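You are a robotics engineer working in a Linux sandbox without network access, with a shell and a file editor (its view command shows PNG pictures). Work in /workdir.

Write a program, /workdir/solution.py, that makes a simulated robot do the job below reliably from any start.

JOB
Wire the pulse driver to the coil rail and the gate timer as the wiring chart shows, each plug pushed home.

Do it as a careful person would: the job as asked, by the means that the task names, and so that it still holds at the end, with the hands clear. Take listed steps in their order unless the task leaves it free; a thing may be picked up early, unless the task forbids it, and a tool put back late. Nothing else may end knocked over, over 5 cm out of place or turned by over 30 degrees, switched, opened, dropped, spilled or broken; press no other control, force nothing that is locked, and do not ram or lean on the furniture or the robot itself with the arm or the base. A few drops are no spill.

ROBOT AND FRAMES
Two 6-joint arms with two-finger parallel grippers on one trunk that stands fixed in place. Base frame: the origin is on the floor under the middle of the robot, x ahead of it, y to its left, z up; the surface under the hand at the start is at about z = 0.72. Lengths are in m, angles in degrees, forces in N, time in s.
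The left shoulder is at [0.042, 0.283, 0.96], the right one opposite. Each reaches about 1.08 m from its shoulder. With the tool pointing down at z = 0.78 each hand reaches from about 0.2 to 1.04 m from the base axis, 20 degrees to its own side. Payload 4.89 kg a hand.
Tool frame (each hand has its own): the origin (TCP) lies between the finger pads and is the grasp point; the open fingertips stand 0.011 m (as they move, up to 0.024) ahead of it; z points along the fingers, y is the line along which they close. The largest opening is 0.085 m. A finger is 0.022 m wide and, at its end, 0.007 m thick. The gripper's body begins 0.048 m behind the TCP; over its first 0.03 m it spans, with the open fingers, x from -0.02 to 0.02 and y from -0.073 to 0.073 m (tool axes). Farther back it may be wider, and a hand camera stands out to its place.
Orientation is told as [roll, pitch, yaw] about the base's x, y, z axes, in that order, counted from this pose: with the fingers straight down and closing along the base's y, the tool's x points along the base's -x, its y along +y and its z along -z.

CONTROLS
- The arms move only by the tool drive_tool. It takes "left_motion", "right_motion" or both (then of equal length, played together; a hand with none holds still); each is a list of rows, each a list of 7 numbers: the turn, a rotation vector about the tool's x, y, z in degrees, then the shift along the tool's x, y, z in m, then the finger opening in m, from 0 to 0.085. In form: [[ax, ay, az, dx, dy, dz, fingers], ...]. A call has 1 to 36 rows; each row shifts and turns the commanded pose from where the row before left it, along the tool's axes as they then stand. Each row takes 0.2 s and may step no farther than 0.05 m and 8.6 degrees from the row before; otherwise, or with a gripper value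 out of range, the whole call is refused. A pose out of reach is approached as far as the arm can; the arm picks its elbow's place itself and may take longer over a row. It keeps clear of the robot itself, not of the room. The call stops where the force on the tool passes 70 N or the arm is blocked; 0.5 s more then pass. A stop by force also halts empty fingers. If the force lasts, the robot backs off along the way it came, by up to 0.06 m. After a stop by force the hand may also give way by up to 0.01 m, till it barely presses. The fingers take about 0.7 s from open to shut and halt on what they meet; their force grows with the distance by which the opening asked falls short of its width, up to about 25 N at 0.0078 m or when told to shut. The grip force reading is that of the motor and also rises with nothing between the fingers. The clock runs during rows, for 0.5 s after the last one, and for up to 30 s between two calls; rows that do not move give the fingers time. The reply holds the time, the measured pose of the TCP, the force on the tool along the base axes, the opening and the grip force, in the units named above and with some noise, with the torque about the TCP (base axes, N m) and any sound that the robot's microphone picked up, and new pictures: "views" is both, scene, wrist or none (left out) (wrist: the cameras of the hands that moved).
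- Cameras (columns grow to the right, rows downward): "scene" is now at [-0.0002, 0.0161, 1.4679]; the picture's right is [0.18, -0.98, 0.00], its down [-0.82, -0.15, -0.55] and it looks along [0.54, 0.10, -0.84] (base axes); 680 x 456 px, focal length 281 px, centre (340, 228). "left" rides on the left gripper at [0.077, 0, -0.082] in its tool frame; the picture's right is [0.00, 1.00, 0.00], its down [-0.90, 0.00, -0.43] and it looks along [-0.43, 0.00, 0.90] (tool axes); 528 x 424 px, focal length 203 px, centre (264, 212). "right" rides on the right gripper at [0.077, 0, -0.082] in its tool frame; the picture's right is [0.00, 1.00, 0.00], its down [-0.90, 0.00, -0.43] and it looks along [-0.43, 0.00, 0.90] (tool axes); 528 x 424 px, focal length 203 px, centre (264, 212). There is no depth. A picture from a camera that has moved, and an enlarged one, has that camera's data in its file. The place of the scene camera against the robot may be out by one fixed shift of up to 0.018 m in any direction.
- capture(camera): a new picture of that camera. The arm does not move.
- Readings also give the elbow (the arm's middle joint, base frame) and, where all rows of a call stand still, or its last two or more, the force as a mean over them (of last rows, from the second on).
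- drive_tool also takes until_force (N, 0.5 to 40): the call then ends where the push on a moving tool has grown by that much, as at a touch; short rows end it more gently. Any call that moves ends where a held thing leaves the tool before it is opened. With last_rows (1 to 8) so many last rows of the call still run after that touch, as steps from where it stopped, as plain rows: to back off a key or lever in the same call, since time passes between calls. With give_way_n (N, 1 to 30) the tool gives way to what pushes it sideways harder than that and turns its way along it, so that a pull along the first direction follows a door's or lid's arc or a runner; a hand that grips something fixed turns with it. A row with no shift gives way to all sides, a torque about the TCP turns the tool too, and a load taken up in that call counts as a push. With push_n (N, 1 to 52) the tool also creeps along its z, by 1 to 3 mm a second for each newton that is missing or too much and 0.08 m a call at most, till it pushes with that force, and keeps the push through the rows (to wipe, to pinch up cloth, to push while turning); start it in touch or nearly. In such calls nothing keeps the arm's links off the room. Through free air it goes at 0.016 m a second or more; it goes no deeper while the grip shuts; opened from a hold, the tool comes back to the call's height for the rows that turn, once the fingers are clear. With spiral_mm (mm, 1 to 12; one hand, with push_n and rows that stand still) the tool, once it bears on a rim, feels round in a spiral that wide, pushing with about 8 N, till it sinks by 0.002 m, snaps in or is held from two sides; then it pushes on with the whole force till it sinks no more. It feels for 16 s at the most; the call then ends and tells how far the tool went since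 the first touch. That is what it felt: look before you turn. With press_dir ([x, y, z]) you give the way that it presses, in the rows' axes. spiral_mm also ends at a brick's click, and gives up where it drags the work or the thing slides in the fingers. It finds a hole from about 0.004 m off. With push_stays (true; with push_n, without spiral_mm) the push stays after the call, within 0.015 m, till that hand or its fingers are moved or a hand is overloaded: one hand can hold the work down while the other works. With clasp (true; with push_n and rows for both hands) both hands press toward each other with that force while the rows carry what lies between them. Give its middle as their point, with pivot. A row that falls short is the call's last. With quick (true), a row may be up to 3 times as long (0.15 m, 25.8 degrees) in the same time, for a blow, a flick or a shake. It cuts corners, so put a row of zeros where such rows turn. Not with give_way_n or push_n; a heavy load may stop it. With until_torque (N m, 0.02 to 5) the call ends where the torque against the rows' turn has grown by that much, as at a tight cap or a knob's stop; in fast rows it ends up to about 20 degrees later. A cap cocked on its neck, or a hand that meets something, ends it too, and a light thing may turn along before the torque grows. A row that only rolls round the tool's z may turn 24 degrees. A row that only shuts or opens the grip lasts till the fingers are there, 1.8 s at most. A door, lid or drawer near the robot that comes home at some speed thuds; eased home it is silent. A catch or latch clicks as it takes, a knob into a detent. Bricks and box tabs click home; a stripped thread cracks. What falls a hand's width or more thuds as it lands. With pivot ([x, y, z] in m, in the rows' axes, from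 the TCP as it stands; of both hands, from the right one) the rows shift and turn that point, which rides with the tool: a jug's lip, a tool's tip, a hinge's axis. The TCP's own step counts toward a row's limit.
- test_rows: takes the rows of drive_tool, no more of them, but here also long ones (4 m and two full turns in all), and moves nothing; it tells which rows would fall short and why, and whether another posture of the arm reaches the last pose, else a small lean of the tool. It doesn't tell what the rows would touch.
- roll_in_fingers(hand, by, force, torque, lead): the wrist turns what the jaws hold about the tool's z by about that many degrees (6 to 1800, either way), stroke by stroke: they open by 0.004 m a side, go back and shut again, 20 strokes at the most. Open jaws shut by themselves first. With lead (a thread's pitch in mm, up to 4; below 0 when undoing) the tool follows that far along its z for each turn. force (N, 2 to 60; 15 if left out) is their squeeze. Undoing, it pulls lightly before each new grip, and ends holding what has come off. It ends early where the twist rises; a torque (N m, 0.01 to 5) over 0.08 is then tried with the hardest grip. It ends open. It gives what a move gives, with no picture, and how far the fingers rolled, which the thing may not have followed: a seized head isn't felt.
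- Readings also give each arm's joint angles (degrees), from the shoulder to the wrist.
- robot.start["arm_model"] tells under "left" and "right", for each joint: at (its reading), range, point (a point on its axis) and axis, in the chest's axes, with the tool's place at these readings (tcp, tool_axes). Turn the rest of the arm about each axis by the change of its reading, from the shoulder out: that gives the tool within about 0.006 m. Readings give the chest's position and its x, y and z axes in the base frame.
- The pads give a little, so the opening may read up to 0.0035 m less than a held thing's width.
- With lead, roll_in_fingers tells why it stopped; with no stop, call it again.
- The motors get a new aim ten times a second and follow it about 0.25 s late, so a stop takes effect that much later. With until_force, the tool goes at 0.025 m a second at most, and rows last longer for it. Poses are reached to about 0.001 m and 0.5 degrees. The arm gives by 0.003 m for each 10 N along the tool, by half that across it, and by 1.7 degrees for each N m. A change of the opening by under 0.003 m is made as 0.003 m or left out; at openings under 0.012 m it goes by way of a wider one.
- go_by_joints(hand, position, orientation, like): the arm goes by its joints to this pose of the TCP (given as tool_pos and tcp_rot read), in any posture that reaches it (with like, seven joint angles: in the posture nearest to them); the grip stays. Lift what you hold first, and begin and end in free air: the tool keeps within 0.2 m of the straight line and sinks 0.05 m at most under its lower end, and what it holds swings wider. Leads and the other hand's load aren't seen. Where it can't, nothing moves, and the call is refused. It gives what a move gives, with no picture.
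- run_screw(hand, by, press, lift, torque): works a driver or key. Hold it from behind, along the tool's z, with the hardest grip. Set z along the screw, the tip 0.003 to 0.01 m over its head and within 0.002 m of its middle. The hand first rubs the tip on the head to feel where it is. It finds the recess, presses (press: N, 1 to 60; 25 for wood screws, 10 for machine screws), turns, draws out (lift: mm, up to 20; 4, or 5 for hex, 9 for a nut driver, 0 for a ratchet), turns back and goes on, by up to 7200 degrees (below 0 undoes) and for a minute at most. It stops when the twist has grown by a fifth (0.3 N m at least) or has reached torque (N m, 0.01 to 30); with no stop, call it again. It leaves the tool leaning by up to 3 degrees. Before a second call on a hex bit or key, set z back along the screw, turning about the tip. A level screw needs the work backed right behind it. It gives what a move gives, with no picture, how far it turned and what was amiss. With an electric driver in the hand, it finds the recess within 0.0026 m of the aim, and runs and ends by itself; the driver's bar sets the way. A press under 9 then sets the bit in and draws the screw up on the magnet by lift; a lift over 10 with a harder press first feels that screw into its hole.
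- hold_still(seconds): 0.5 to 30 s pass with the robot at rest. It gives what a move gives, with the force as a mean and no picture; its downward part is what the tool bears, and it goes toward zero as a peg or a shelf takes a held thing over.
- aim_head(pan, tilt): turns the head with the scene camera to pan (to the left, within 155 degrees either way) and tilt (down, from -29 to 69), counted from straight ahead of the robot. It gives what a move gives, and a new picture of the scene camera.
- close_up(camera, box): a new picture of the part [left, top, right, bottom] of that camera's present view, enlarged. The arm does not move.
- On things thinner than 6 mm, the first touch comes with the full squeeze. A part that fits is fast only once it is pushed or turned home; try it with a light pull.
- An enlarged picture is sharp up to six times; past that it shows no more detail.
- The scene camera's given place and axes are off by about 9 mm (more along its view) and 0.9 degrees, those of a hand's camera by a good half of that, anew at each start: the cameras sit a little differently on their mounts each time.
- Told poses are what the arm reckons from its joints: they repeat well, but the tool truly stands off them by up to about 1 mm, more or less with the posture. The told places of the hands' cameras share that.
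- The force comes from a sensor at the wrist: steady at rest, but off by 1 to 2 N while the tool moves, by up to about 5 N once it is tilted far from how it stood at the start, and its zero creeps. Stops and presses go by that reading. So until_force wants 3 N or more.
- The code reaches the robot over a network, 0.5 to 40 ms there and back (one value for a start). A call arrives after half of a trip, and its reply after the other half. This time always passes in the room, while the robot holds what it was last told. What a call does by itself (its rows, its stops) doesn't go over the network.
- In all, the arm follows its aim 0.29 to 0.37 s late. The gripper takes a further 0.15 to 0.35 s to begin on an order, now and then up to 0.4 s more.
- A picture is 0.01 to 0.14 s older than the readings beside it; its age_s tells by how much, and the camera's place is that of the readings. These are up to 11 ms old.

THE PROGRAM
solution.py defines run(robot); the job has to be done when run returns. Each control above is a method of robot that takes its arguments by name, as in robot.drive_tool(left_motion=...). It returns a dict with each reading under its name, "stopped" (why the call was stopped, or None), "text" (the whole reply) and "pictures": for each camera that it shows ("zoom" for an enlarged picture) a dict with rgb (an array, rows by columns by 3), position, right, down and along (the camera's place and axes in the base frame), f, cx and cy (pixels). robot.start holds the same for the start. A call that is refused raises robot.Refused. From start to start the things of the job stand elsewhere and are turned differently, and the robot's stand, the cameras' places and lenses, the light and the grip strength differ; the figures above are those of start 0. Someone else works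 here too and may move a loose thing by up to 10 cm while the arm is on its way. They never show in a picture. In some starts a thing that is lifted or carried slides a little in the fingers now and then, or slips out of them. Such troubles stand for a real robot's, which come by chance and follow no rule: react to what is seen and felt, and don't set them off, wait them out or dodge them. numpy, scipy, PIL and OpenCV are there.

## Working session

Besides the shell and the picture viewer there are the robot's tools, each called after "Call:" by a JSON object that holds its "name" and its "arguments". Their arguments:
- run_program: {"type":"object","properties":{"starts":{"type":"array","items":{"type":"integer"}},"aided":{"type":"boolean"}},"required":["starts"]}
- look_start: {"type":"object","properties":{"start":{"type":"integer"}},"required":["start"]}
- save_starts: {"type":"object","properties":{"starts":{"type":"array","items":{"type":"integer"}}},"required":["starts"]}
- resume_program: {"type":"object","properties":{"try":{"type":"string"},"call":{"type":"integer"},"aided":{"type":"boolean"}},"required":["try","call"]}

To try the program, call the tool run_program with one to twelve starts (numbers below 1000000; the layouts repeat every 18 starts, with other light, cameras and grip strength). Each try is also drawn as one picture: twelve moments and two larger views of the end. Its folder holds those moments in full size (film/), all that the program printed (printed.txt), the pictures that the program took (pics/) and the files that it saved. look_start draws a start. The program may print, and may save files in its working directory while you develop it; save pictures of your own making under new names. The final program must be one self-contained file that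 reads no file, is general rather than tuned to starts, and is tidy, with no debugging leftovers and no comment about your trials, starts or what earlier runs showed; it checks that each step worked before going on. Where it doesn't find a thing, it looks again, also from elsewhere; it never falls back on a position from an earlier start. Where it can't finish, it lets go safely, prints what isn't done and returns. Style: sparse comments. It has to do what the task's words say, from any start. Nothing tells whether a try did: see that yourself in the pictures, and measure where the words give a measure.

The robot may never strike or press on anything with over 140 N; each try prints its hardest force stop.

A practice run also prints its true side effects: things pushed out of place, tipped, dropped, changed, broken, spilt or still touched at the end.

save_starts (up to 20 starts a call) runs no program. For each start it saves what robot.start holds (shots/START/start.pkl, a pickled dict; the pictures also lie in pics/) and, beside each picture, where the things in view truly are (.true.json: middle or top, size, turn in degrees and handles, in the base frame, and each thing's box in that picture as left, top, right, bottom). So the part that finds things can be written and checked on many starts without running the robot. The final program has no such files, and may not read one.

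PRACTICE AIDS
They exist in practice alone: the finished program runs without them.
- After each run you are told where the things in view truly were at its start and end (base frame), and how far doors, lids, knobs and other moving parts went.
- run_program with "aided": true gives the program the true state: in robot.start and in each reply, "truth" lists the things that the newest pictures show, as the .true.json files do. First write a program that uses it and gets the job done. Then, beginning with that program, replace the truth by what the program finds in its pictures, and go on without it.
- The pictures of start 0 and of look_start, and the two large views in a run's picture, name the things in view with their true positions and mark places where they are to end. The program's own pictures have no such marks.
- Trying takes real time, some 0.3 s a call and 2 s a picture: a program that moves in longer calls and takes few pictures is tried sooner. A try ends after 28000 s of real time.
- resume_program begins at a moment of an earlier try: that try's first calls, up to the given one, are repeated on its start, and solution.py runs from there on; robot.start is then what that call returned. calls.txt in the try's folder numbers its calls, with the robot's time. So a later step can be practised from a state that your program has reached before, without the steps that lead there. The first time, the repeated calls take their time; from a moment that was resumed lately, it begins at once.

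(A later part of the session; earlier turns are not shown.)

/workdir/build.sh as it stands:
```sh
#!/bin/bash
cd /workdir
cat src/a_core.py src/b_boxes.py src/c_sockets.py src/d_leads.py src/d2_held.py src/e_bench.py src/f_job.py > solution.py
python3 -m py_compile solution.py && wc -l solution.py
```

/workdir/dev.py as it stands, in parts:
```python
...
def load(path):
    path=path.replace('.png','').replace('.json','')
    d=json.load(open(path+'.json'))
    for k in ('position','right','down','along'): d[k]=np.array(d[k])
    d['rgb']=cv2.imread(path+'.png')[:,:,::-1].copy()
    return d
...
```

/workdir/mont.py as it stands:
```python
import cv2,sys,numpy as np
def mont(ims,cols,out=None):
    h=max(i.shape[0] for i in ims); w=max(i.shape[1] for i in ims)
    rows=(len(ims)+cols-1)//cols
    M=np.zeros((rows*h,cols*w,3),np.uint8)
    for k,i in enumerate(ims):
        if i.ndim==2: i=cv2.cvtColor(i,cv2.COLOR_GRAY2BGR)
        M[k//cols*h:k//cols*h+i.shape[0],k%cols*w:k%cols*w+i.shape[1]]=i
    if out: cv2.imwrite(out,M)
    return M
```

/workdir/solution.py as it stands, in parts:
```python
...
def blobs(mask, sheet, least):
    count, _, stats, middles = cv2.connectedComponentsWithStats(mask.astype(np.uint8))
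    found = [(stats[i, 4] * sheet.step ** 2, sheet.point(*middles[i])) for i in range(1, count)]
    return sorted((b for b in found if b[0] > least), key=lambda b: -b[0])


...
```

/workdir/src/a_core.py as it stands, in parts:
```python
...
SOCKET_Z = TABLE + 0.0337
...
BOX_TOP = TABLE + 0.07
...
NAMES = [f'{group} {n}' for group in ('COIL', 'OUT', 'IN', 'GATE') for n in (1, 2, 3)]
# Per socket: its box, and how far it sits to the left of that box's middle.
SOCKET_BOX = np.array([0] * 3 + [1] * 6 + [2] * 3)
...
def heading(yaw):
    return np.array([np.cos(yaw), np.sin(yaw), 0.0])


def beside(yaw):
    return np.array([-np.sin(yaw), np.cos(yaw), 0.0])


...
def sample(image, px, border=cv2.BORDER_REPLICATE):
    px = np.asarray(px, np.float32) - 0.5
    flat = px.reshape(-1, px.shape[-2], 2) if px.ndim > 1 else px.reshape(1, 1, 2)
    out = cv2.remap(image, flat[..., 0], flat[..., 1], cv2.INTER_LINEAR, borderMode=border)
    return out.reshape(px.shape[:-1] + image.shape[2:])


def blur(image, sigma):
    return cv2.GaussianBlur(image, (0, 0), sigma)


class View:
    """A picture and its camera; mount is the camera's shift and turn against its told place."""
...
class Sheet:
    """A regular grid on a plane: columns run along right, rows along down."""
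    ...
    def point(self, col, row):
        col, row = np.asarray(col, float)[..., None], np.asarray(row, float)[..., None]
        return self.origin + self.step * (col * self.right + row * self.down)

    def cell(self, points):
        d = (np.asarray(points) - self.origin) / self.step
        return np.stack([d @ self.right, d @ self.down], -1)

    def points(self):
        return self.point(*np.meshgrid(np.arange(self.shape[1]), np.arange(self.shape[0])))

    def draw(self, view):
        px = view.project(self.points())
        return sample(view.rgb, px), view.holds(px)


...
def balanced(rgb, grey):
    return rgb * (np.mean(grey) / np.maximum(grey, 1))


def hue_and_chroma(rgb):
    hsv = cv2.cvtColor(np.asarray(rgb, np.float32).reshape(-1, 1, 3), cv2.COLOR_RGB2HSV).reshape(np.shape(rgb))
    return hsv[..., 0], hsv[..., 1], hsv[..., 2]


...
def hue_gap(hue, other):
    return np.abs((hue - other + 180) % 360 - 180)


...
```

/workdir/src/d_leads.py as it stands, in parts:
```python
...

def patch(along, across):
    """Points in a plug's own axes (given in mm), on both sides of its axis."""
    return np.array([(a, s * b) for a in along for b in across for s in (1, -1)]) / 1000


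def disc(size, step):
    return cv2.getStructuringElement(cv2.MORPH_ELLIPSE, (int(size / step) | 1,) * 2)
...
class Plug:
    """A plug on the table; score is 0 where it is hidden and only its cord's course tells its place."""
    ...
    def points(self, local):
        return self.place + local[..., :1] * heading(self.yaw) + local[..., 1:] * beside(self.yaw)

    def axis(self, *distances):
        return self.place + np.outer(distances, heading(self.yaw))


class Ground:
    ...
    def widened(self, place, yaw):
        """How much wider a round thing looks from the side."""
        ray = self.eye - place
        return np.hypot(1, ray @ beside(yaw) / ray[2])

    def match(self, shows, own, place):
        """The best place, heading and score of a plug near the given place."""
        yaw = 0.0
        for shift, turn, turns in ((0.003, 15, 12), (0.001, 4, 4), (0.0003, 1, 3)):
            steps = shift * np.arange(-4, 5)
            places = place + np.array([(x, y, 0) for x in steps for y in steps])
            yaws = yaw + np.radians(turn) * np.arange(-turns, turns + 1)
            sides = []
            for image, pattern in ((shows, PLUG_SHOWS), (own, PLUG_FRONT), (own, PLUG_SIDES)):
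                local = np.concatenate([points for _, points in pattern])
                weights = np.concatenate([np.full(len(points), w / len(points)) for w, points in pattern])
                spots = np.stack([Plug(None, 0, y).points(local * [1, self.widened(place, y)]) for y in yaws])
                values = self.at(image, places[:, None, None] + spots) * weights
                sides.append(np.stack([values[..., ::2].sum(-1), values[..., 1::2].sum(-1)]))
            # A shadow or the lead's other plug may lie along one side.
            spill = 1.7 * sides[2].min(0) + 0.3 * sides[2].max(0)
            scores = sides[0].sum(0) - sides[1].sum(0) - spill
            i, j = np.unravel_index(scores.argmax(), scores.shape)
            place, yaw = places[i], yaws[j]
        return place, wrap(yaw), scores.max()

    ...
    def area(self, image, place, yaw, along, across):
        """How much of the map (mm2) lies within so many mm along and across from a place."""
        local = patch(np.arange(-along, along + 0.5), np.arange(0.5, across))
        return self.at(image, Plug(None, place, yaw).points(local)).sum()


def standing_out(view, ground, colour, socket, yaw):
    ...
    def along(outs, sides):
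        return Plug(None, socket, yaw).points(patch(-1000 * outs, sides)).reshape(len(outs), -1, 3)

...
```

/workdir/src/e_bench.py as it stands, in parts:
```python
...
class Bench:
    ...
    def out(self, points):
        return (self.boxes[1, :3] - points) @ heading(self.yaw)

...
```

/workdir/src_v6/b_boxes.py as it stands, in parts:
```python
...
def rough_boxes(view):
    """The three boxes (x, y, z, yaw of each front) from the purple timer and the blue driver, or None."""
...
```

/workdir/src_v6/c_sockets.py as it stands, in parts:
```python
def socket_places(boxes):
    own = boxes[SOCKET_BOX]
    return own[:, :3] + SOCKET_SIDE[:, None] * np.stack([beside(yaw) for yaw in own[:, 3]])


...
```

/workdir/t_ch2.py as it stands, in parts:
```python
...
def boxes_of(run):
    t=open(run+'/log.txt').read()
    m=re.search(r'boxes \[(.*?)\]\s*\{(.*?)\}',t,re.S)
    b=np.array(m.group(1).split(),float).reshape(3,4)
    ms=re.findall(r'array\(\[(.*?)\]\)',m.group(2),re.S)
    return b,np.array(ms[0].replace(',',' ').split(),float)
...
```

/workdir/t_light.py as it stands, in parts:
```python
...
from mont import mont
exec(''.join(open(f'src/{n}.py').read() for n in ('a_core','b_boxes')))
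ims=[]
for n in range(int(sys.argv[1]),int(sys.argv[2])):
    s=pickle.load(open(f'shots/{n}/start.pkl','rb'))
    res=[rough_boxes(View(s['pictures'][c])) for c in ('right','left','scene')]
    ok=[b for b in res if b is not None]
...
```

View /workdir/v/a.png

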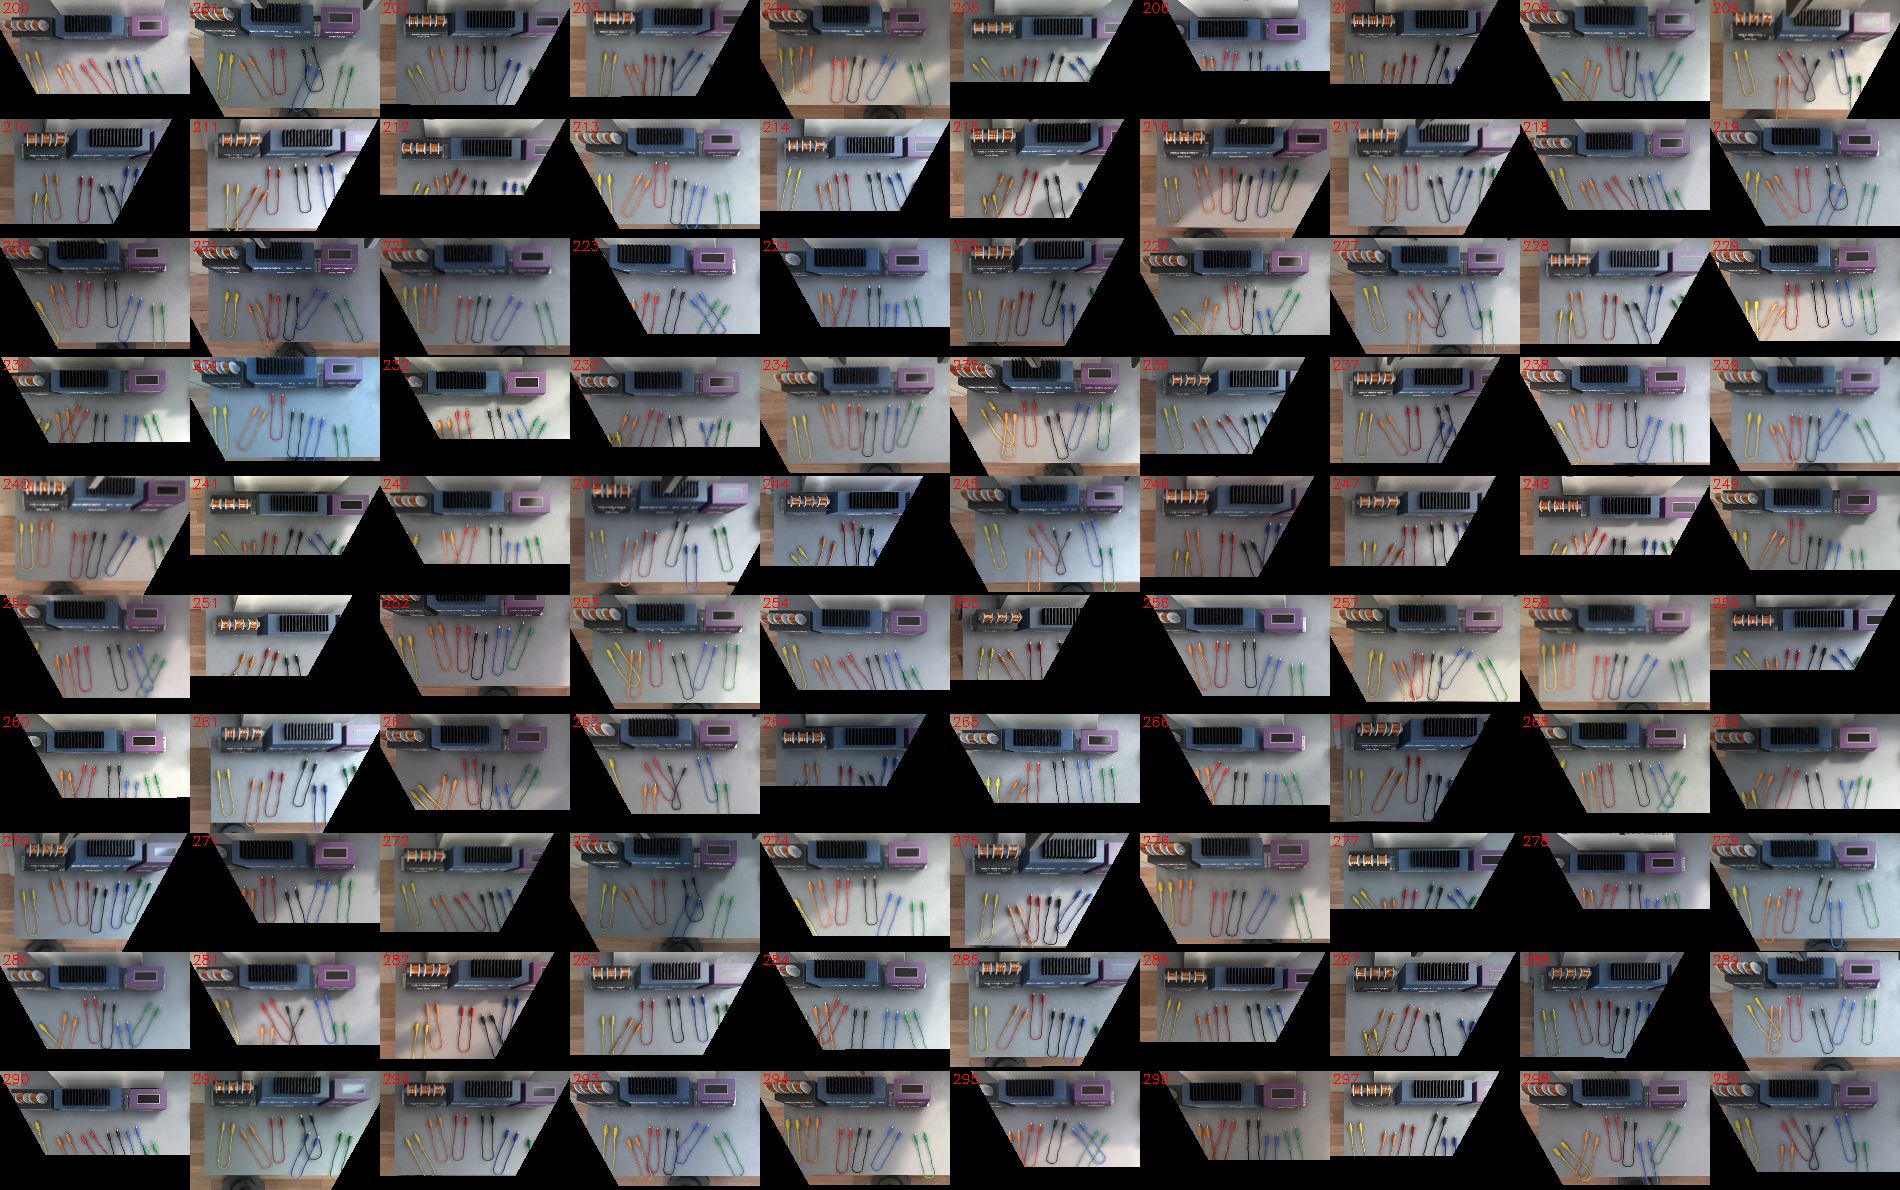

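```bash
cd /workdir && cat > t_rb.py <<'EOF'
import glob,pickle,json,sys
from mont import mont
exec(''.join(open(f'src/{n}.py').read() for n in ('a_core','b_boxes')))
ims=[]
for n in sys.argv[1:]:
    s=pickle.load(open(f'shots/{n}/start.pkl','rb'))
    for c in ('right','left','scene'):
        v=View(s['pictures'][c])
        sheet = Sheet(np.array([0.65, 0.0, BOX_TOP]), -beside(0), -heading(0), 1.6, 0.9, 0.003)
        rgb,seen=sheet.draw(v)
        im=np.ascontiguousarray((rgb*seen[...,None]).astype(np.uint8)[...,::-1])
        b=rough_boxes(v)
        if b is not None:
            for p in socket_places(b): cv2.circle(im,tuple(int(x) for x in sheet.cell(p)),2,(0,0,255),-1)
        cv2.putText(im,n+c,(2,12),0,.45,(0,0,255),1); ims.append(im)
mont(ims,3,'v/a.png')
EOF
python3 t_rb.py 231 252 294 212
```

```text
Traceback (most recent call last):
  File "/workdir/t_rb.py", line 14, in <module>
    for p in socket_places(b): cv2.circle(im,tuple(int(x) for x in sheet.cell(p)),2,(0,0,255),-1)
             ^^^^^^^^^^^^^
NameError: name 'socket_places' is not defined
```

View /workdir/v/a.png

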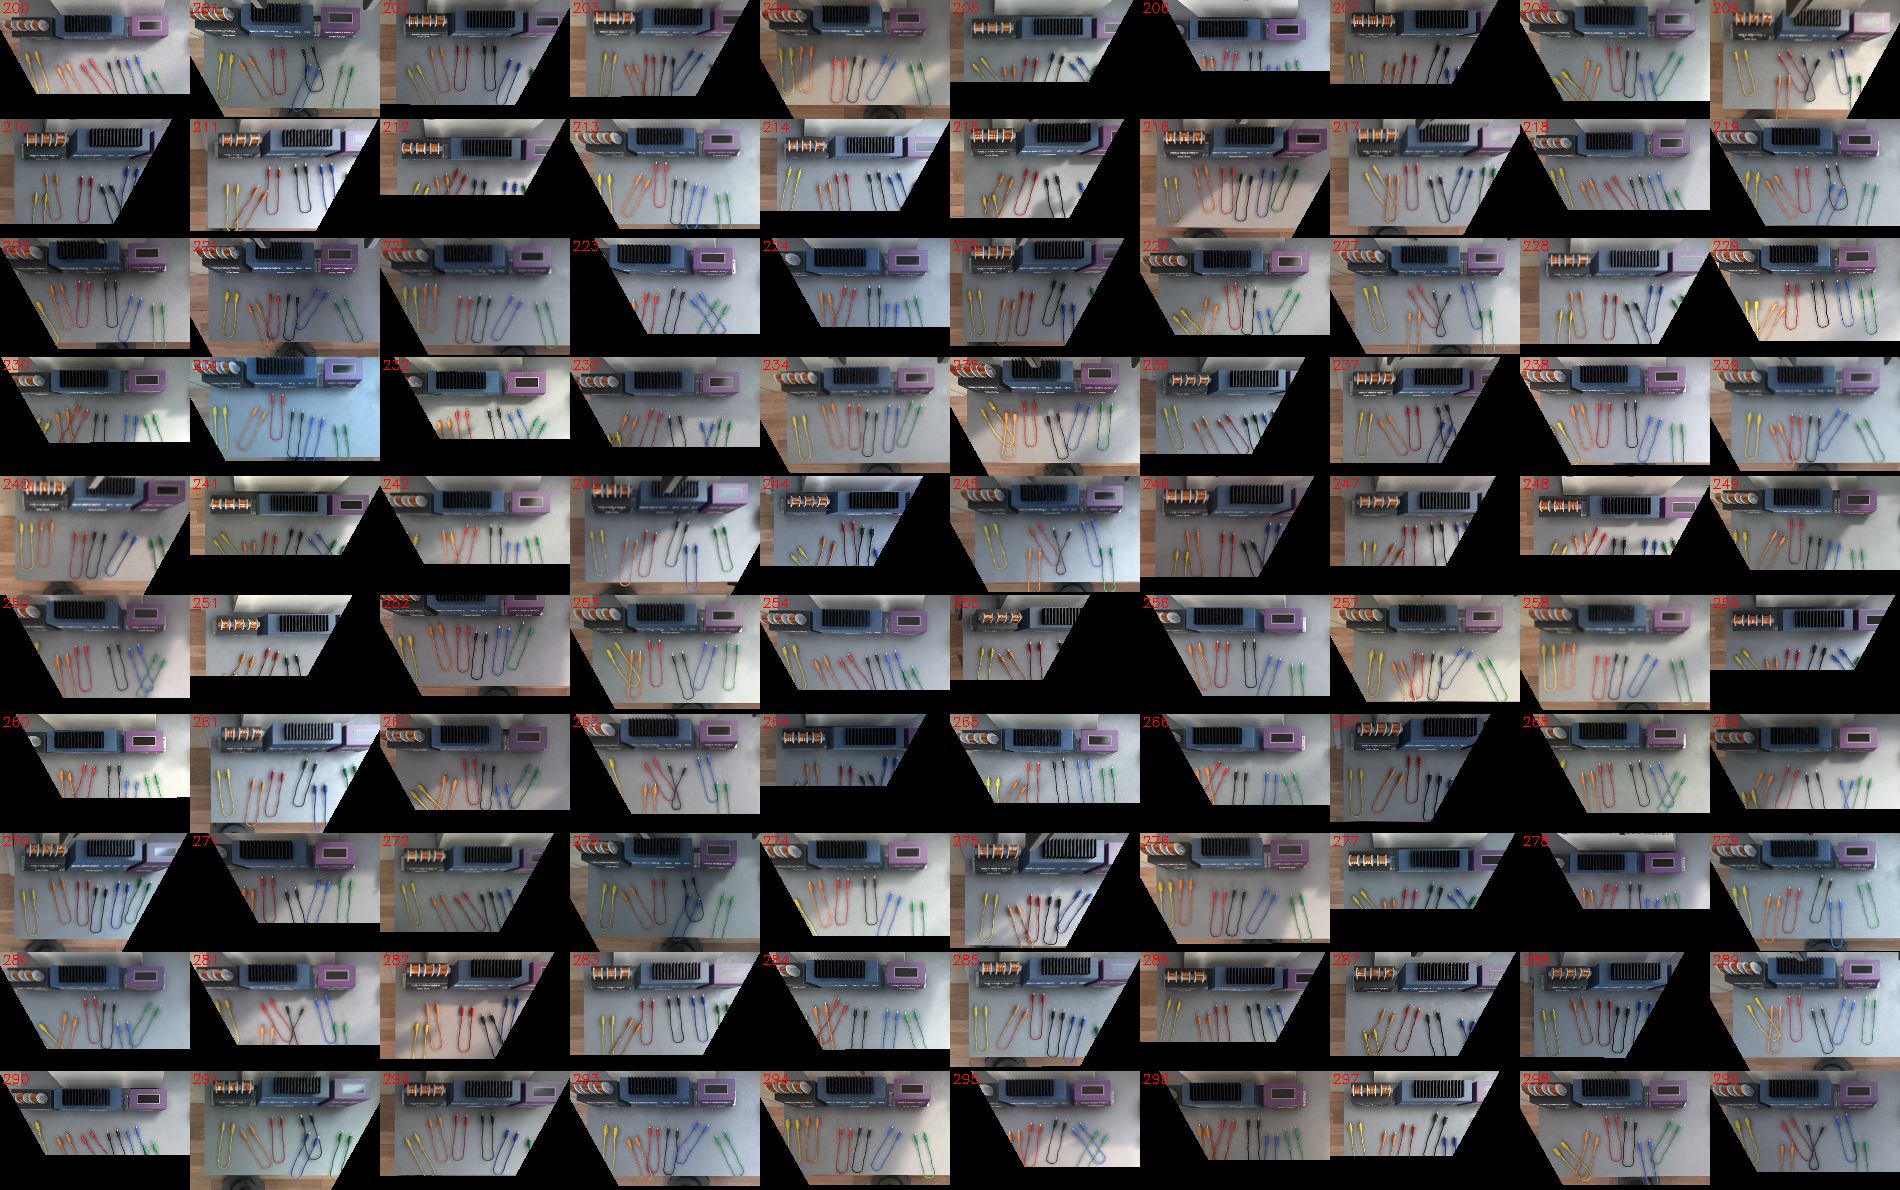

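```bash
cd /workdir && sed -i "s/('a_core','b_boxes')/('a_core','b_boxes','c_sockets')/" t_rb.py && python3 t_rb.py 231 252 294 212 && cp v/a.png v/c.png
```

```text
(no output)
```

View /workdir/v/c.png

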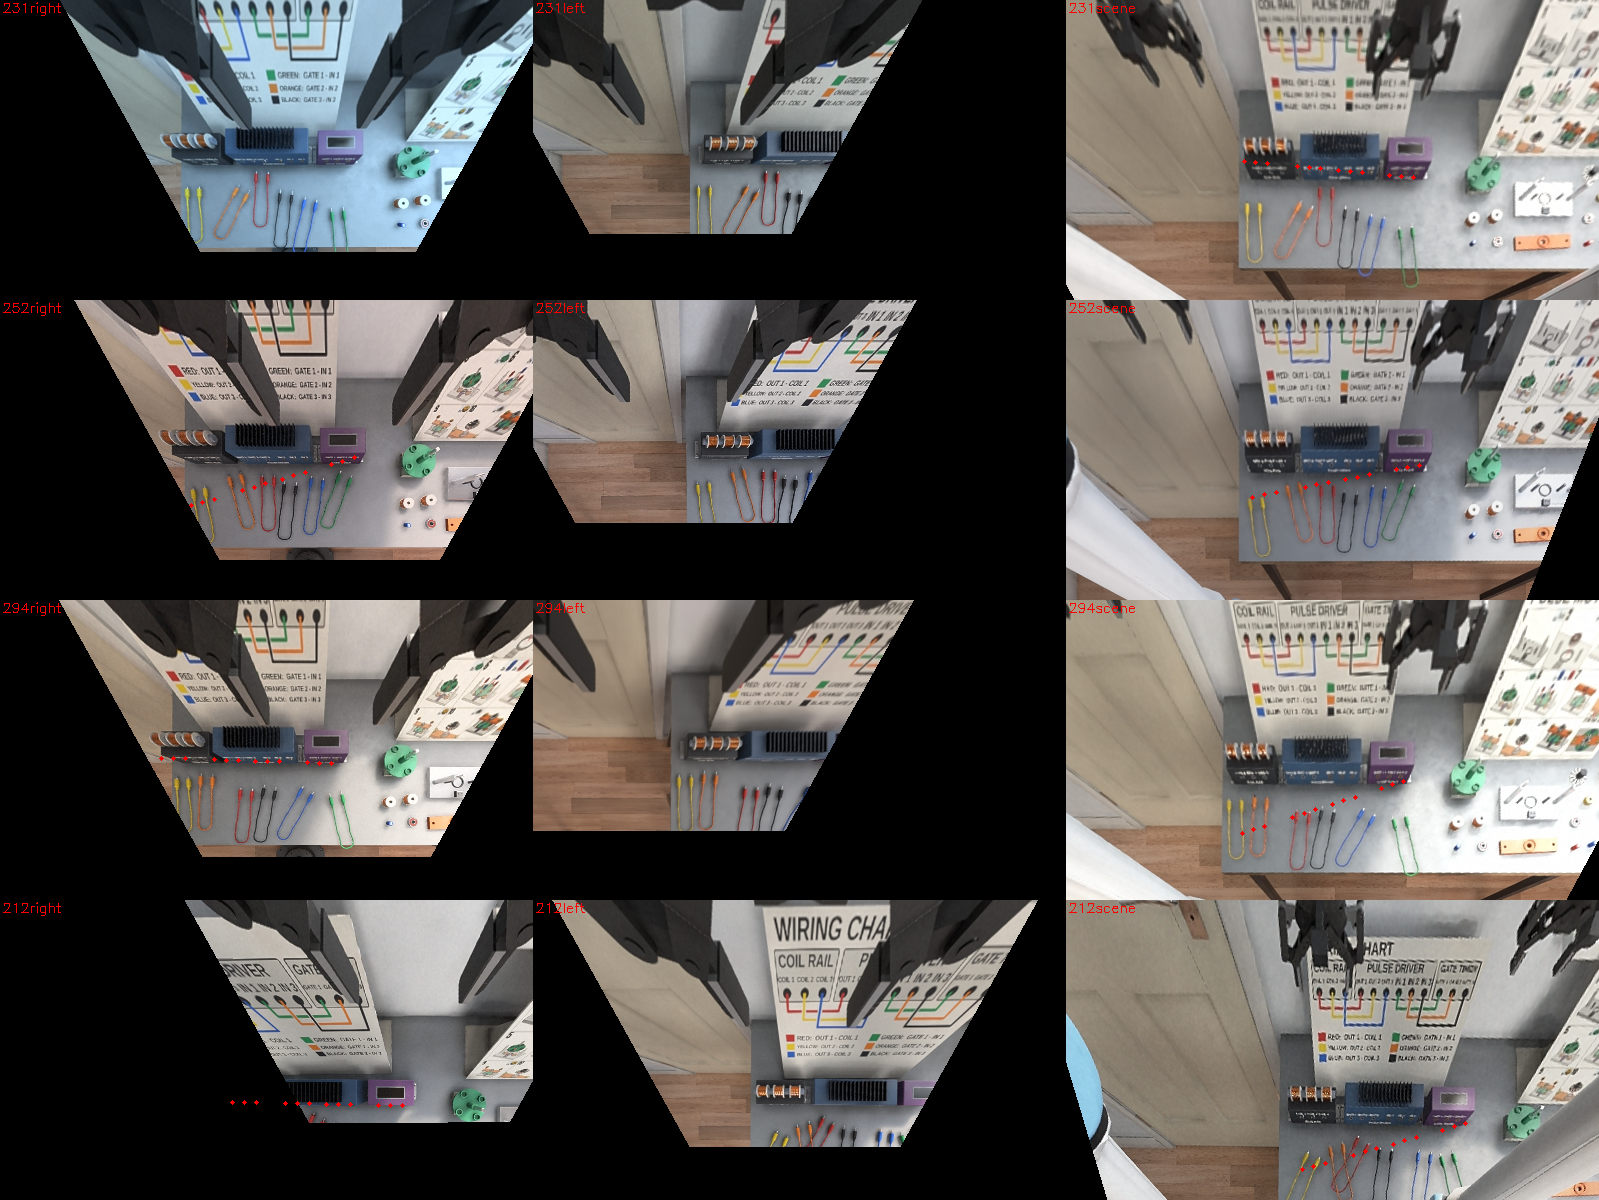

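```bash
cd /workdir && cp src/b_boxes.py /tmp/b_old.py && cat > src/b_boxes.py <<'EOF'


def patch(along, across):
    """Points in a thing's own axes (given in mm), on both sides of its axis."""
    return np.array([(a, s * b) for a in along for b in across for s in (1, -1)]) / 1000


def placed(local, place, yaw):
    return place + local[..., :1] * heading(yaw) + local[..., 1:] * beside(yaw)


def painted(rgb, grey, colour):
    """The wide areas that have about this hue."""
    hue, chroma, value = hue_and_chroma(balanced(rgb, grey))
    mask = ((hue_gap(hue, colour) < 28) & (chroma > 0.2) & (value > 25)).astype(np.uint8)
    return cv2.morphologyEx(cv2.morphologyEx(mask, cv2.MORPH_OPEN, np.ones((3, 3))), cv2.MORPH_CLOSE, np.ones((13, 13)))


def rough_boxes(view):
    """The three boxes (x, y, z, yaw of each front) from the purple timer and the blue driver beside it, or None."""
    sheet = Sheet(np.array([0.65, 0.0, BOX_TOP]), -beside(0), -heading(0), 1.6, 0.9, 0.003)
    rgb, seen = sheet.draw(view)
    rgb = blur(rgb, 1) * seen[..., None]
    _, chroma, value = hue_and_chroma(rgb)
    plain = (chroma < 0.35) & (value > 70) & (value < 235)
    if plain.sum() < 200:
        return None
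    _, _, stats, middles = cv2.connectedComponentsWithStats(painted(rgb, np.median(rgb[plain], axis=0), 290))
    yaws, top = np.radians(np.arange(-45, 45.5, 0.5)), patch(np.arange(-45, 46, 5), np.arange(5, 116, 10))
    for size, middle in sorted(zip(stats[1:, 4] * sheet.step ** 2, middles[1:]), key=lambda blob: -blob[0]):
        timer = sheet.point(*middle)
        table = plain & (np.linalg.norm(sheet.points() - timer - [-0.1, 0.1, 0], axis=-1) < 0.15)
        if 0.004 < size < 0.03 and table.any():
            blue = painted(rgb, np.median(rgb[table], axis=0), 212).astype(np.float32)
            tops = np.stack([placed(top + [0, BOX_SIDES[1]], timer, yaw) for yaw in yaws])
            shares = sample(blue, sheet.cell(tops) + 0.5, cv2.BORDER_CONSTANT).mean(1)
            if shares.max() > 0.3:
                yaw = np.average(yaws, weights=np.maximum(shares - 0.85 * shares.max(), 0))
                return np.array([[*placed(np.array([-0.04, side]), timer, yaw)[:2], SOCKET_Z, yaw] for side in BOX_SIDES])
    return None
EOF
python3 - <<'EOF'
def sub(path, old, new):
    t=open(path).read(); assert t.count(old)==1,(path,old,t.count(old)); open(path,'w').write(t.replace(old,new))
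sub('src/a_core.py','''# Per socket: its box,''','''# How far the coil rail, the driver and the timer stand to the left of the timer.
BOX_SIDES = (0.438, 0.216, 0.0)
# Per socket: its box,''')
sub('src/d_leads.py','''def patch(along, across):
    """Points in a plug's own axes (given in mm), on both sides of its axis."""
    return np.array([(a, s * b) for a in along for b in across for s in (1, -1)]) / 1000


''','')
sub('src/d_leads.py','''        return self.place + local[..., :1] * heading(self.yaw) + local[..., 1:] * beside(self.yaw)''','''        return placed(local, self.place, self.yaw)''')
sub('src/d_leads.py','''Plug(None, 0, y).points(local * [1, self.widened(place, y)])''','''placed(local * [1, self.widened(place, y)], 0, y)''')
sub('src/d_leads.py','''Plug(None, place, yaw).points(local)''','''placed(local, place, yaw)''')
sub('src/d_leads.py','''Plug(None, socket, yaw).points(patch(-1000 * outs, sides))''','''placed(patch(-1000 * outs, sides), socket, yaw)''')
EOF
./build.sh; cat > t_rb2.py <<'EOF'
import glob,pickle,json,sys,re
from t_ch2 import boxes_of
from multiprocessing import Pool
exec(open('src/a_core.py').read()); exec(open(sys.argv[1]).read())
T={}
for run in glob.glob('runs/01[3-7]*'):
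    try: b,_=boxes_of(run)
    except Exception: continue
    T[int(run.split('start')[1])%18]=b
def one(n):
    s=pickle.load(open(f'shots/{n}/start.pkl','rb')); out=[]
    for c in ('right','left','scene'):
        b=rough_boxes(View(s['pictures'][c]))
        out.append([np.nan]*3 if b is None else [(b-T[n%18])[:,0][np.abs((b-T[n%18])[:,0]).argmax()],(b-T[n%18])[1,1],b[1,3]])
    return out
ns=sorted(int(d.split('/')[1]) for d in glob.glob('shots/*'))
a=np.array(Pool(6).map(one,ns))
np.set_printoptions(suppress=True,linewidth=160)
for k,c in enumerate(('right','left','scene')):
    ok=~np.isnan(a[:,k,0]); print(c,ok.sum(),'of',len(ns)); print(np.nanpercentile(a[:,k],[0,5,50,95,100],axis=0).round(3).T)
print([(n,a[i,0].round(3)) for i,n in enumerate(ns) if not (np.abs(a[i,0])<[.035,.025,.07]).all()])
EOF
python3 t_rb2.py /tmp/b_old.py; python3 t_rb2.py src/b_boxes.py
```

```text
1671 solution.py
right 117 of 118
[[-0.144 -0.035 -0.019  0.002  0.012]
 [-0.013 -0.003  0.005  0.026  0.037]
 [-0.05  -0.034  0.014  0.06   0.287]]
left 11 of 118
[[-0.129 -0.107 -0.037 -0.004 -0.003]
 [-0.008 -0.001  0.019  0.034  0.038]
 [ 0.     0.002  0.048  0.18   0.212]]
scene 100 of 118
[[-0.285 -0.155 -0.049  0.026  0.09 ]
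 [-0.036 -0.012  0.02   0.054  0.091]
 [-0.28  -0.172 -0.062  0.229  0.572]]
[(11, array([-0.026,  0.026,  0.009])), (222, array([-0.022,  0.027, -0.006])), (225, array([-0.035, -0.003,  0.061])), (227, array([-0.018,  0.031, -0.041])), (230, array([-0.037,  0.005,  0.064])), (231, array([nan, nan, nan])), (234, array([-0.025,  0.031, -0.021])), (245, array([-0.024,  0.037, -0.034])), (252, array([-0.144, -0.013,  0.287])), (253, array([-0.014,  0.028, -0.043])), (273, array([-0.038, -0.003,  0.018])), (289, array([-0.02 ,  0.027, -0.025])), (291, array([-0.037, -0.001,  0.035])), (295, array([-0.038, -0.001,  0.072]))]
right 116 of 118
[[-0.038 -0.031 -0.013  0.003  0.014]
 [-0.005 -0.002  0.005  0.023  0.035]
 [-0.053 -0.03   0.003  0.03   0.058]]
left 6 of 118
[[-0.043 -0.042 -0.032  0.001  0.004]
 [ 0.001  0.003  0.019  0.021  0.022]
 [-0.007 -0.006  0.038  0.076  0.082]]
scene 99 of 118
[[-0.097 -0.075 -0.05  -0.01   0.009]
 [-0.019 -0.003  0.022  0.051  0.091]
 [-0.127 -0.11  -0.032  0.039  0.055]]
[(14, array([nan, nan, nan])), (222, array([-0.022,  0.028, -0.015])), (227, array([-0.018,  0.029, -0.045])), (231, array([-0.026,  0.03 , -0.053])), (234, array([-0.026,  0.028, -0.033])), (241, array([nan, nan, nan])), (245, array([-0.024,  0.035, -0.025])), (273, array([-0.038, -0.004,  0.019]))]
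```

```bash
cd /workdir && grep -n BOX_TOP src/*.py; for z in 0.045 0.035 0.028; do sed "s/BOX_TOP/TABLE + $z/; s/shares.max() > 0.3/shares.max() > 0.2/" src/b_boxes.py > /tmp/b_$z.py; echo == $z; python3 t_rb2.py /tmp/b_$z.py; done
```

```text
src/a_core.py:28:BOX_TOP = TABLE + 0.07
src/b_boxes.py:21:    sheet = Sheet(np.array([0.65, 0.0, BOX_TOP]), -beside(0), -heading(0), 1.6, 0.9, 0.003)
== 0.045
right 118 of 118
[[-0.037 -0.029 -0.009  0.011  0.02 ]
 [-0.011 -0.004  0.006  0.02   0.032]
 [-0.048 -0.03   0.019  0.056  0.073]]
left 9 of 118
[[-0.033 -0.032 -0.019  0.008  0.01 ]
 [-0.026 -0.024 -0.009  0.008  0.013]
 [-0.075 -0.051 -0.003  0.079  0.09 ]]
scene 101 of 118
[[-0.087 -0.057 -0.03   0.022  0.029]
 [-0.05  -0.013  0.011  0.04   0.078]
 [-0.135 -0.111 -0.032  0.036  0.057]]
[(5, array([-0.026, -0.004,  0.07 ])), (222, array([-0.013,  0.027,  0.009])), (234, array([-0.015,  0.026, -0.036])), (245, array([-0.013,  0.032, -0.032])), (263, array([-0.028,  0.005,  0.073])), (273, array([-0.037, -0.007,  0.05 ])), (276, array([-0.035, -0.002,  0.072]))]
== 0.035
right 118 of 118
[[-0.039 -0.027 -0.005  0.013  0.019]
 [-0.014 -0.006  0.007  0.018  0.032]
 [-0.043 -0.025  0.02   0.065  0.081]]
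left 11 of 118
[[-0.033 -0.031 -0.013  0.016  0.022]
 [-0.037 -0.037 -0.017 -0.002  0.003]
 [-0.073 -0.044  0.023  0.082  0.106]]
scene 103 of 118
[[-0.083 -0.053 -0.023  0.03   0.037]
 [-0.067 -0.02   0.009  0.036  0.074]
 [-0.132 -0.107 -0.033  0.033  0.059]]
[(220, array([-0.029, -0.001,  0.077])), (222, array([-0.017,  0.026,  0.032])), (245, array([-0.008,  0.032, -0.014])), (263, array([-0.027,  0.004,  0.08 ])), (271, array([-0.027,  0.007,  0.081])), (273, array([-0.039, -0.01 ,  0.065]))]
== 0.028
right 118 of 118
[[-0.036 -0.025  0.002  0.017  0.024]
 [-0.016 -0.007  0.007  0.019  0.03 ]
 [-0.04  -0.021  0.019  0.073  0.084]]
left 11 of 118
[[-0.029 -0.029 -0.01   0.019  0.024]
 [-0.045 -0.044 -0.025 -0.009 -0.004]
 [-0.064 -0.038  0.015  0.09   0.101]]
scene 101 of 118
[[-0.081 -0.051 -0.018  0.033  0.044]
 [-0.078 -0.022  0.005  0.032  0.07 ]
 [-0.134 -0.106 -0.03   0.037  0.06 ]]
[(5, array([-0.021, -0.007,  0.077])), (15, array([-0.026, -0.016,  0.076])), (220, array([-0.024, -0.001,  0.073])), (222, array([-0.017,  0.027,  0.036])), (229, array([-0.031, -0.007,  0.082])), (245, array([-0.003,  0.03 , -0.01 ])), (263, array([-0.025,  0.003,  0.084])), (271, array([-0.021,  0.007,  0.073])), (273, array([-0.036, -0.011,  0.066])), (276, array([-0.027, -0.005,  0.073]))]
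```

```bash
cd /workdir && sed -i "s/shares.max() > 0.3/shares.max() > 0.2/" src/b_boxes.py && sed -i 's/^BOX_TOP = TABLE + 0.07/BOX_Z = TABLE + 0.055/' src/a_core.py && sed -i 's/BOX_TOP/BOX_Z/' src/b_boxes.py t_rb.py && python3 t_rb2.py src/b_boxes.py | head -4 && sed -i "s/for c in ('right','left','scene'):/for c in ('right',):/" t_rb.py && python3 t_rb.py 245 222 234 273 231 252 && cp v/a.png v/c.png
```

```text
right 118 of 118
[[-0.037 -0.03  -0.011  0.007  0.015]
 [-0.008 -0.003  0.006  0.021  0.033]
 [-0.057 -0.027  0.011  0.048  0.068]]
```

View /workdir/v/c.png

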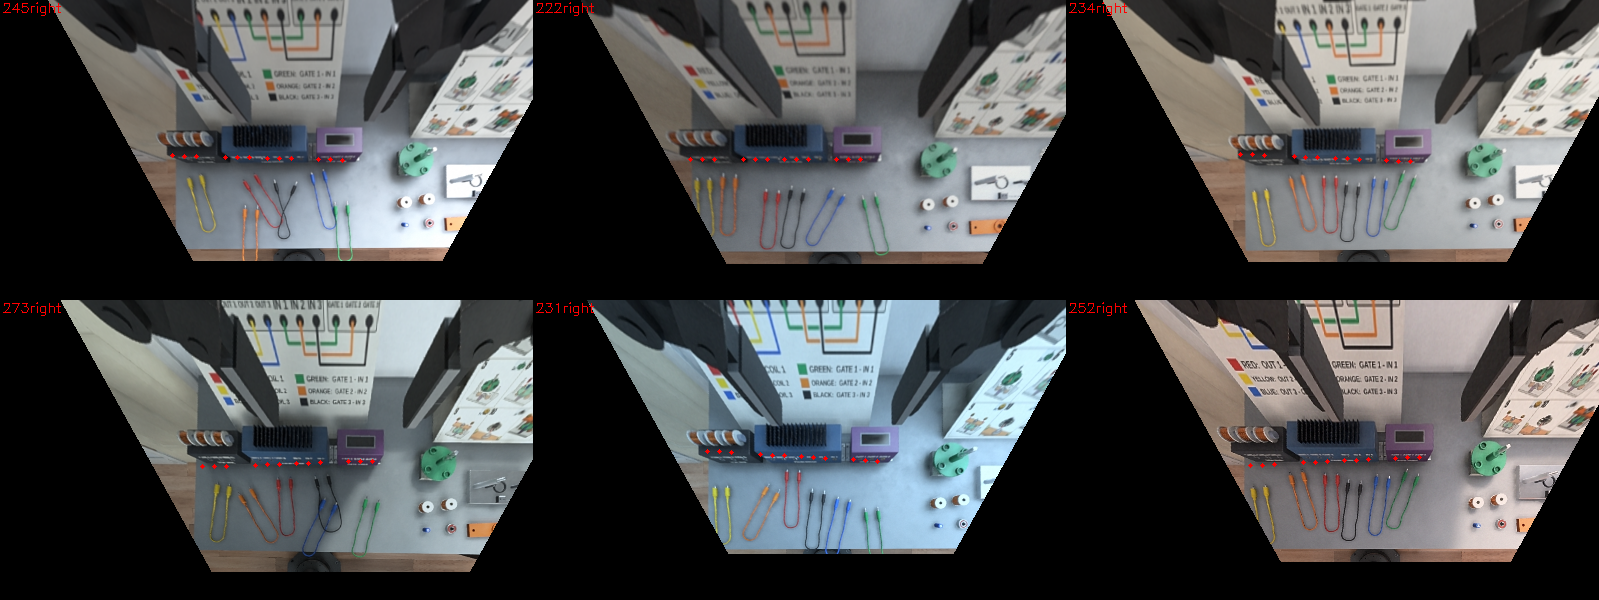

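```bash
cd /workdir && python3 - <<'EOF'
t=open('src/b_boxes.py').read()
t=t.replace('''    _, _, stats, middles = cv2.connectedComponentsWithStats(painted(rgb, np.median(rgb[plain], axis=0), 290))
''','''    blobs = cv2.connectedComponentsWithStats(painted(rgb, np.median(rgb[plain], axis=0), 290))[2][1:]
''').replace('''    for size, middle in sorted(zip(stats[1:, 4] * sheet.step ** 2, middles[1:]), key=lambda blob: -blob[0]):
        timer = sheet.point(*middle)
''','''    for col, row, width, height, size in blobs[np.argsort(-blobs[:, 4])]:
        timer = sheet.point(col + (width - 1) / 2, row + (height - 1) / 2)
''').replace('if 0.004 < size < 0.03','if 0.004 < size * sheet.step ** 2 < 0.03')
open('/tmp/b_bb.py','w').write(t)
open('/tmp/b_bb2.py','w').write(t.replace('chroma > 0.2','chroma > 0.17'))
EOF
python3 t_rb2.py /tmp/b_bb.py; python3 t_rb2.py /tmp/b_bb2.py
```

```text
right 118 of 118
[[-0.04  -0.035 -0.011  0.007  0.015]
 [-0.01  -0.007  0.003  0.01   0.012]
 [-0.026 -0.012  0.019  0.07   0.076]]
left 8 of 118
[[-0.039 -0.036 -0.013  0.007  0.009]
 [-0.018 -0.017 -0.011  0.008  0.01 ]
 [-0.018 -0.018  0.018  0.081  0.097]]
scene 101 of 118
[[-0.084 -0.067 -0.039  0.012  0.027]
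 [-0.024 -0.018  0.009  0.033  0.08 ]
 [-0.134 -0.119  0.029  0.067  0.08 ]]
[(5, array([-0.031, -0.004,  0.074])), (9, array([-0.035, -0.001,  0.055])), (220, array([-0.037, -0.002,  0.076])), (240, array([-0.037,  0.003,  0.068])), (243, array([-0.029,  0.001,  0.073])), (252, array([-0.038, -0.008,  0.073])), (271, array([-0.032,  0.007,  0.076])), (273, array([-0.04 , -0.008,  0.044])), (276, array([-0.039, -0.004,  0.076]))]
right 118 of 118
[[-0.042 -0.035 -0.011  0.006  0.015]
 [-0.013 -0.007  0.002  0.01   0.011]
 [-0.025 -0.01   0.019  0.073  0.084]]
left 9 of 118
[[-0.039 -0.038 -0.021  0.007  0.008]
 [-0.018 -0.017 -0.009  0.007  0.009]
 [-0.072 -0.051 -0.     0.082  0.097]]
scene 110 of 118
[[-0.087 -0.064 -0.034  0.013  0.037]
 [-0.035 -0.019  0.009  0.034  0.075]
 [-0.171 -0.137  0.019  0.06   0.073]]
[(5, array([-0.03 , -0.003,  0.072])), (220, array([-0.039, -0.004,  0.081])), (240, array([-0.035,  0.003,  0.062])), (243, array([-0.033, -0.001,  0.084])), (252, array([-0.039, -0.007,  0.079])), (271, array([-0.035,  0.005,  0.083])), (273, array([-0.042, -0.008,  0.054])), (274, array([-0.032, -0.005,  0.072])), (276, array([-0.037, -0.005,  0.074])), (285, array([-0.039, -0.004,  0.081])), (291, array([-0.035, -0.002,  0.048]))]
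```

```bash
cd /workdir && sed 's/top + \[0, BOX_SIDES\[1\]\]/top + [-0.006, BOX_SIDES[1]]/' /tmp/b_bb.py > src/b_boxes.py && python3 t_rb2.py src/b_boxes.py && ./build.sh && cp -r src src_v7
```

```text
right 118 of 118
[[-0.029 -0.023 -0.001  0.016  0.027]
 [-0.008 -0.006  0.004  0.011  0.013]
 [-0.052 -0.039 -0.009  0.042  0.051]]
left 8 of 118
[[-0.028 -0.026  0.002  0.017  0.018]
 [-0.017 -0.016 -0.01   0.009  0.011]
 [-0.04  -0.039 -0.005  0.056  0.073]]
scene 101 of 118
[[-0.083 -0.06  -0.032  0.012  0.027]
 [-0.022 -0.017  0.01   0.034  0.08 ]
 [-0.161 -0.146  0.002  0.039  0.055]]
[]
1671 solution.py
```

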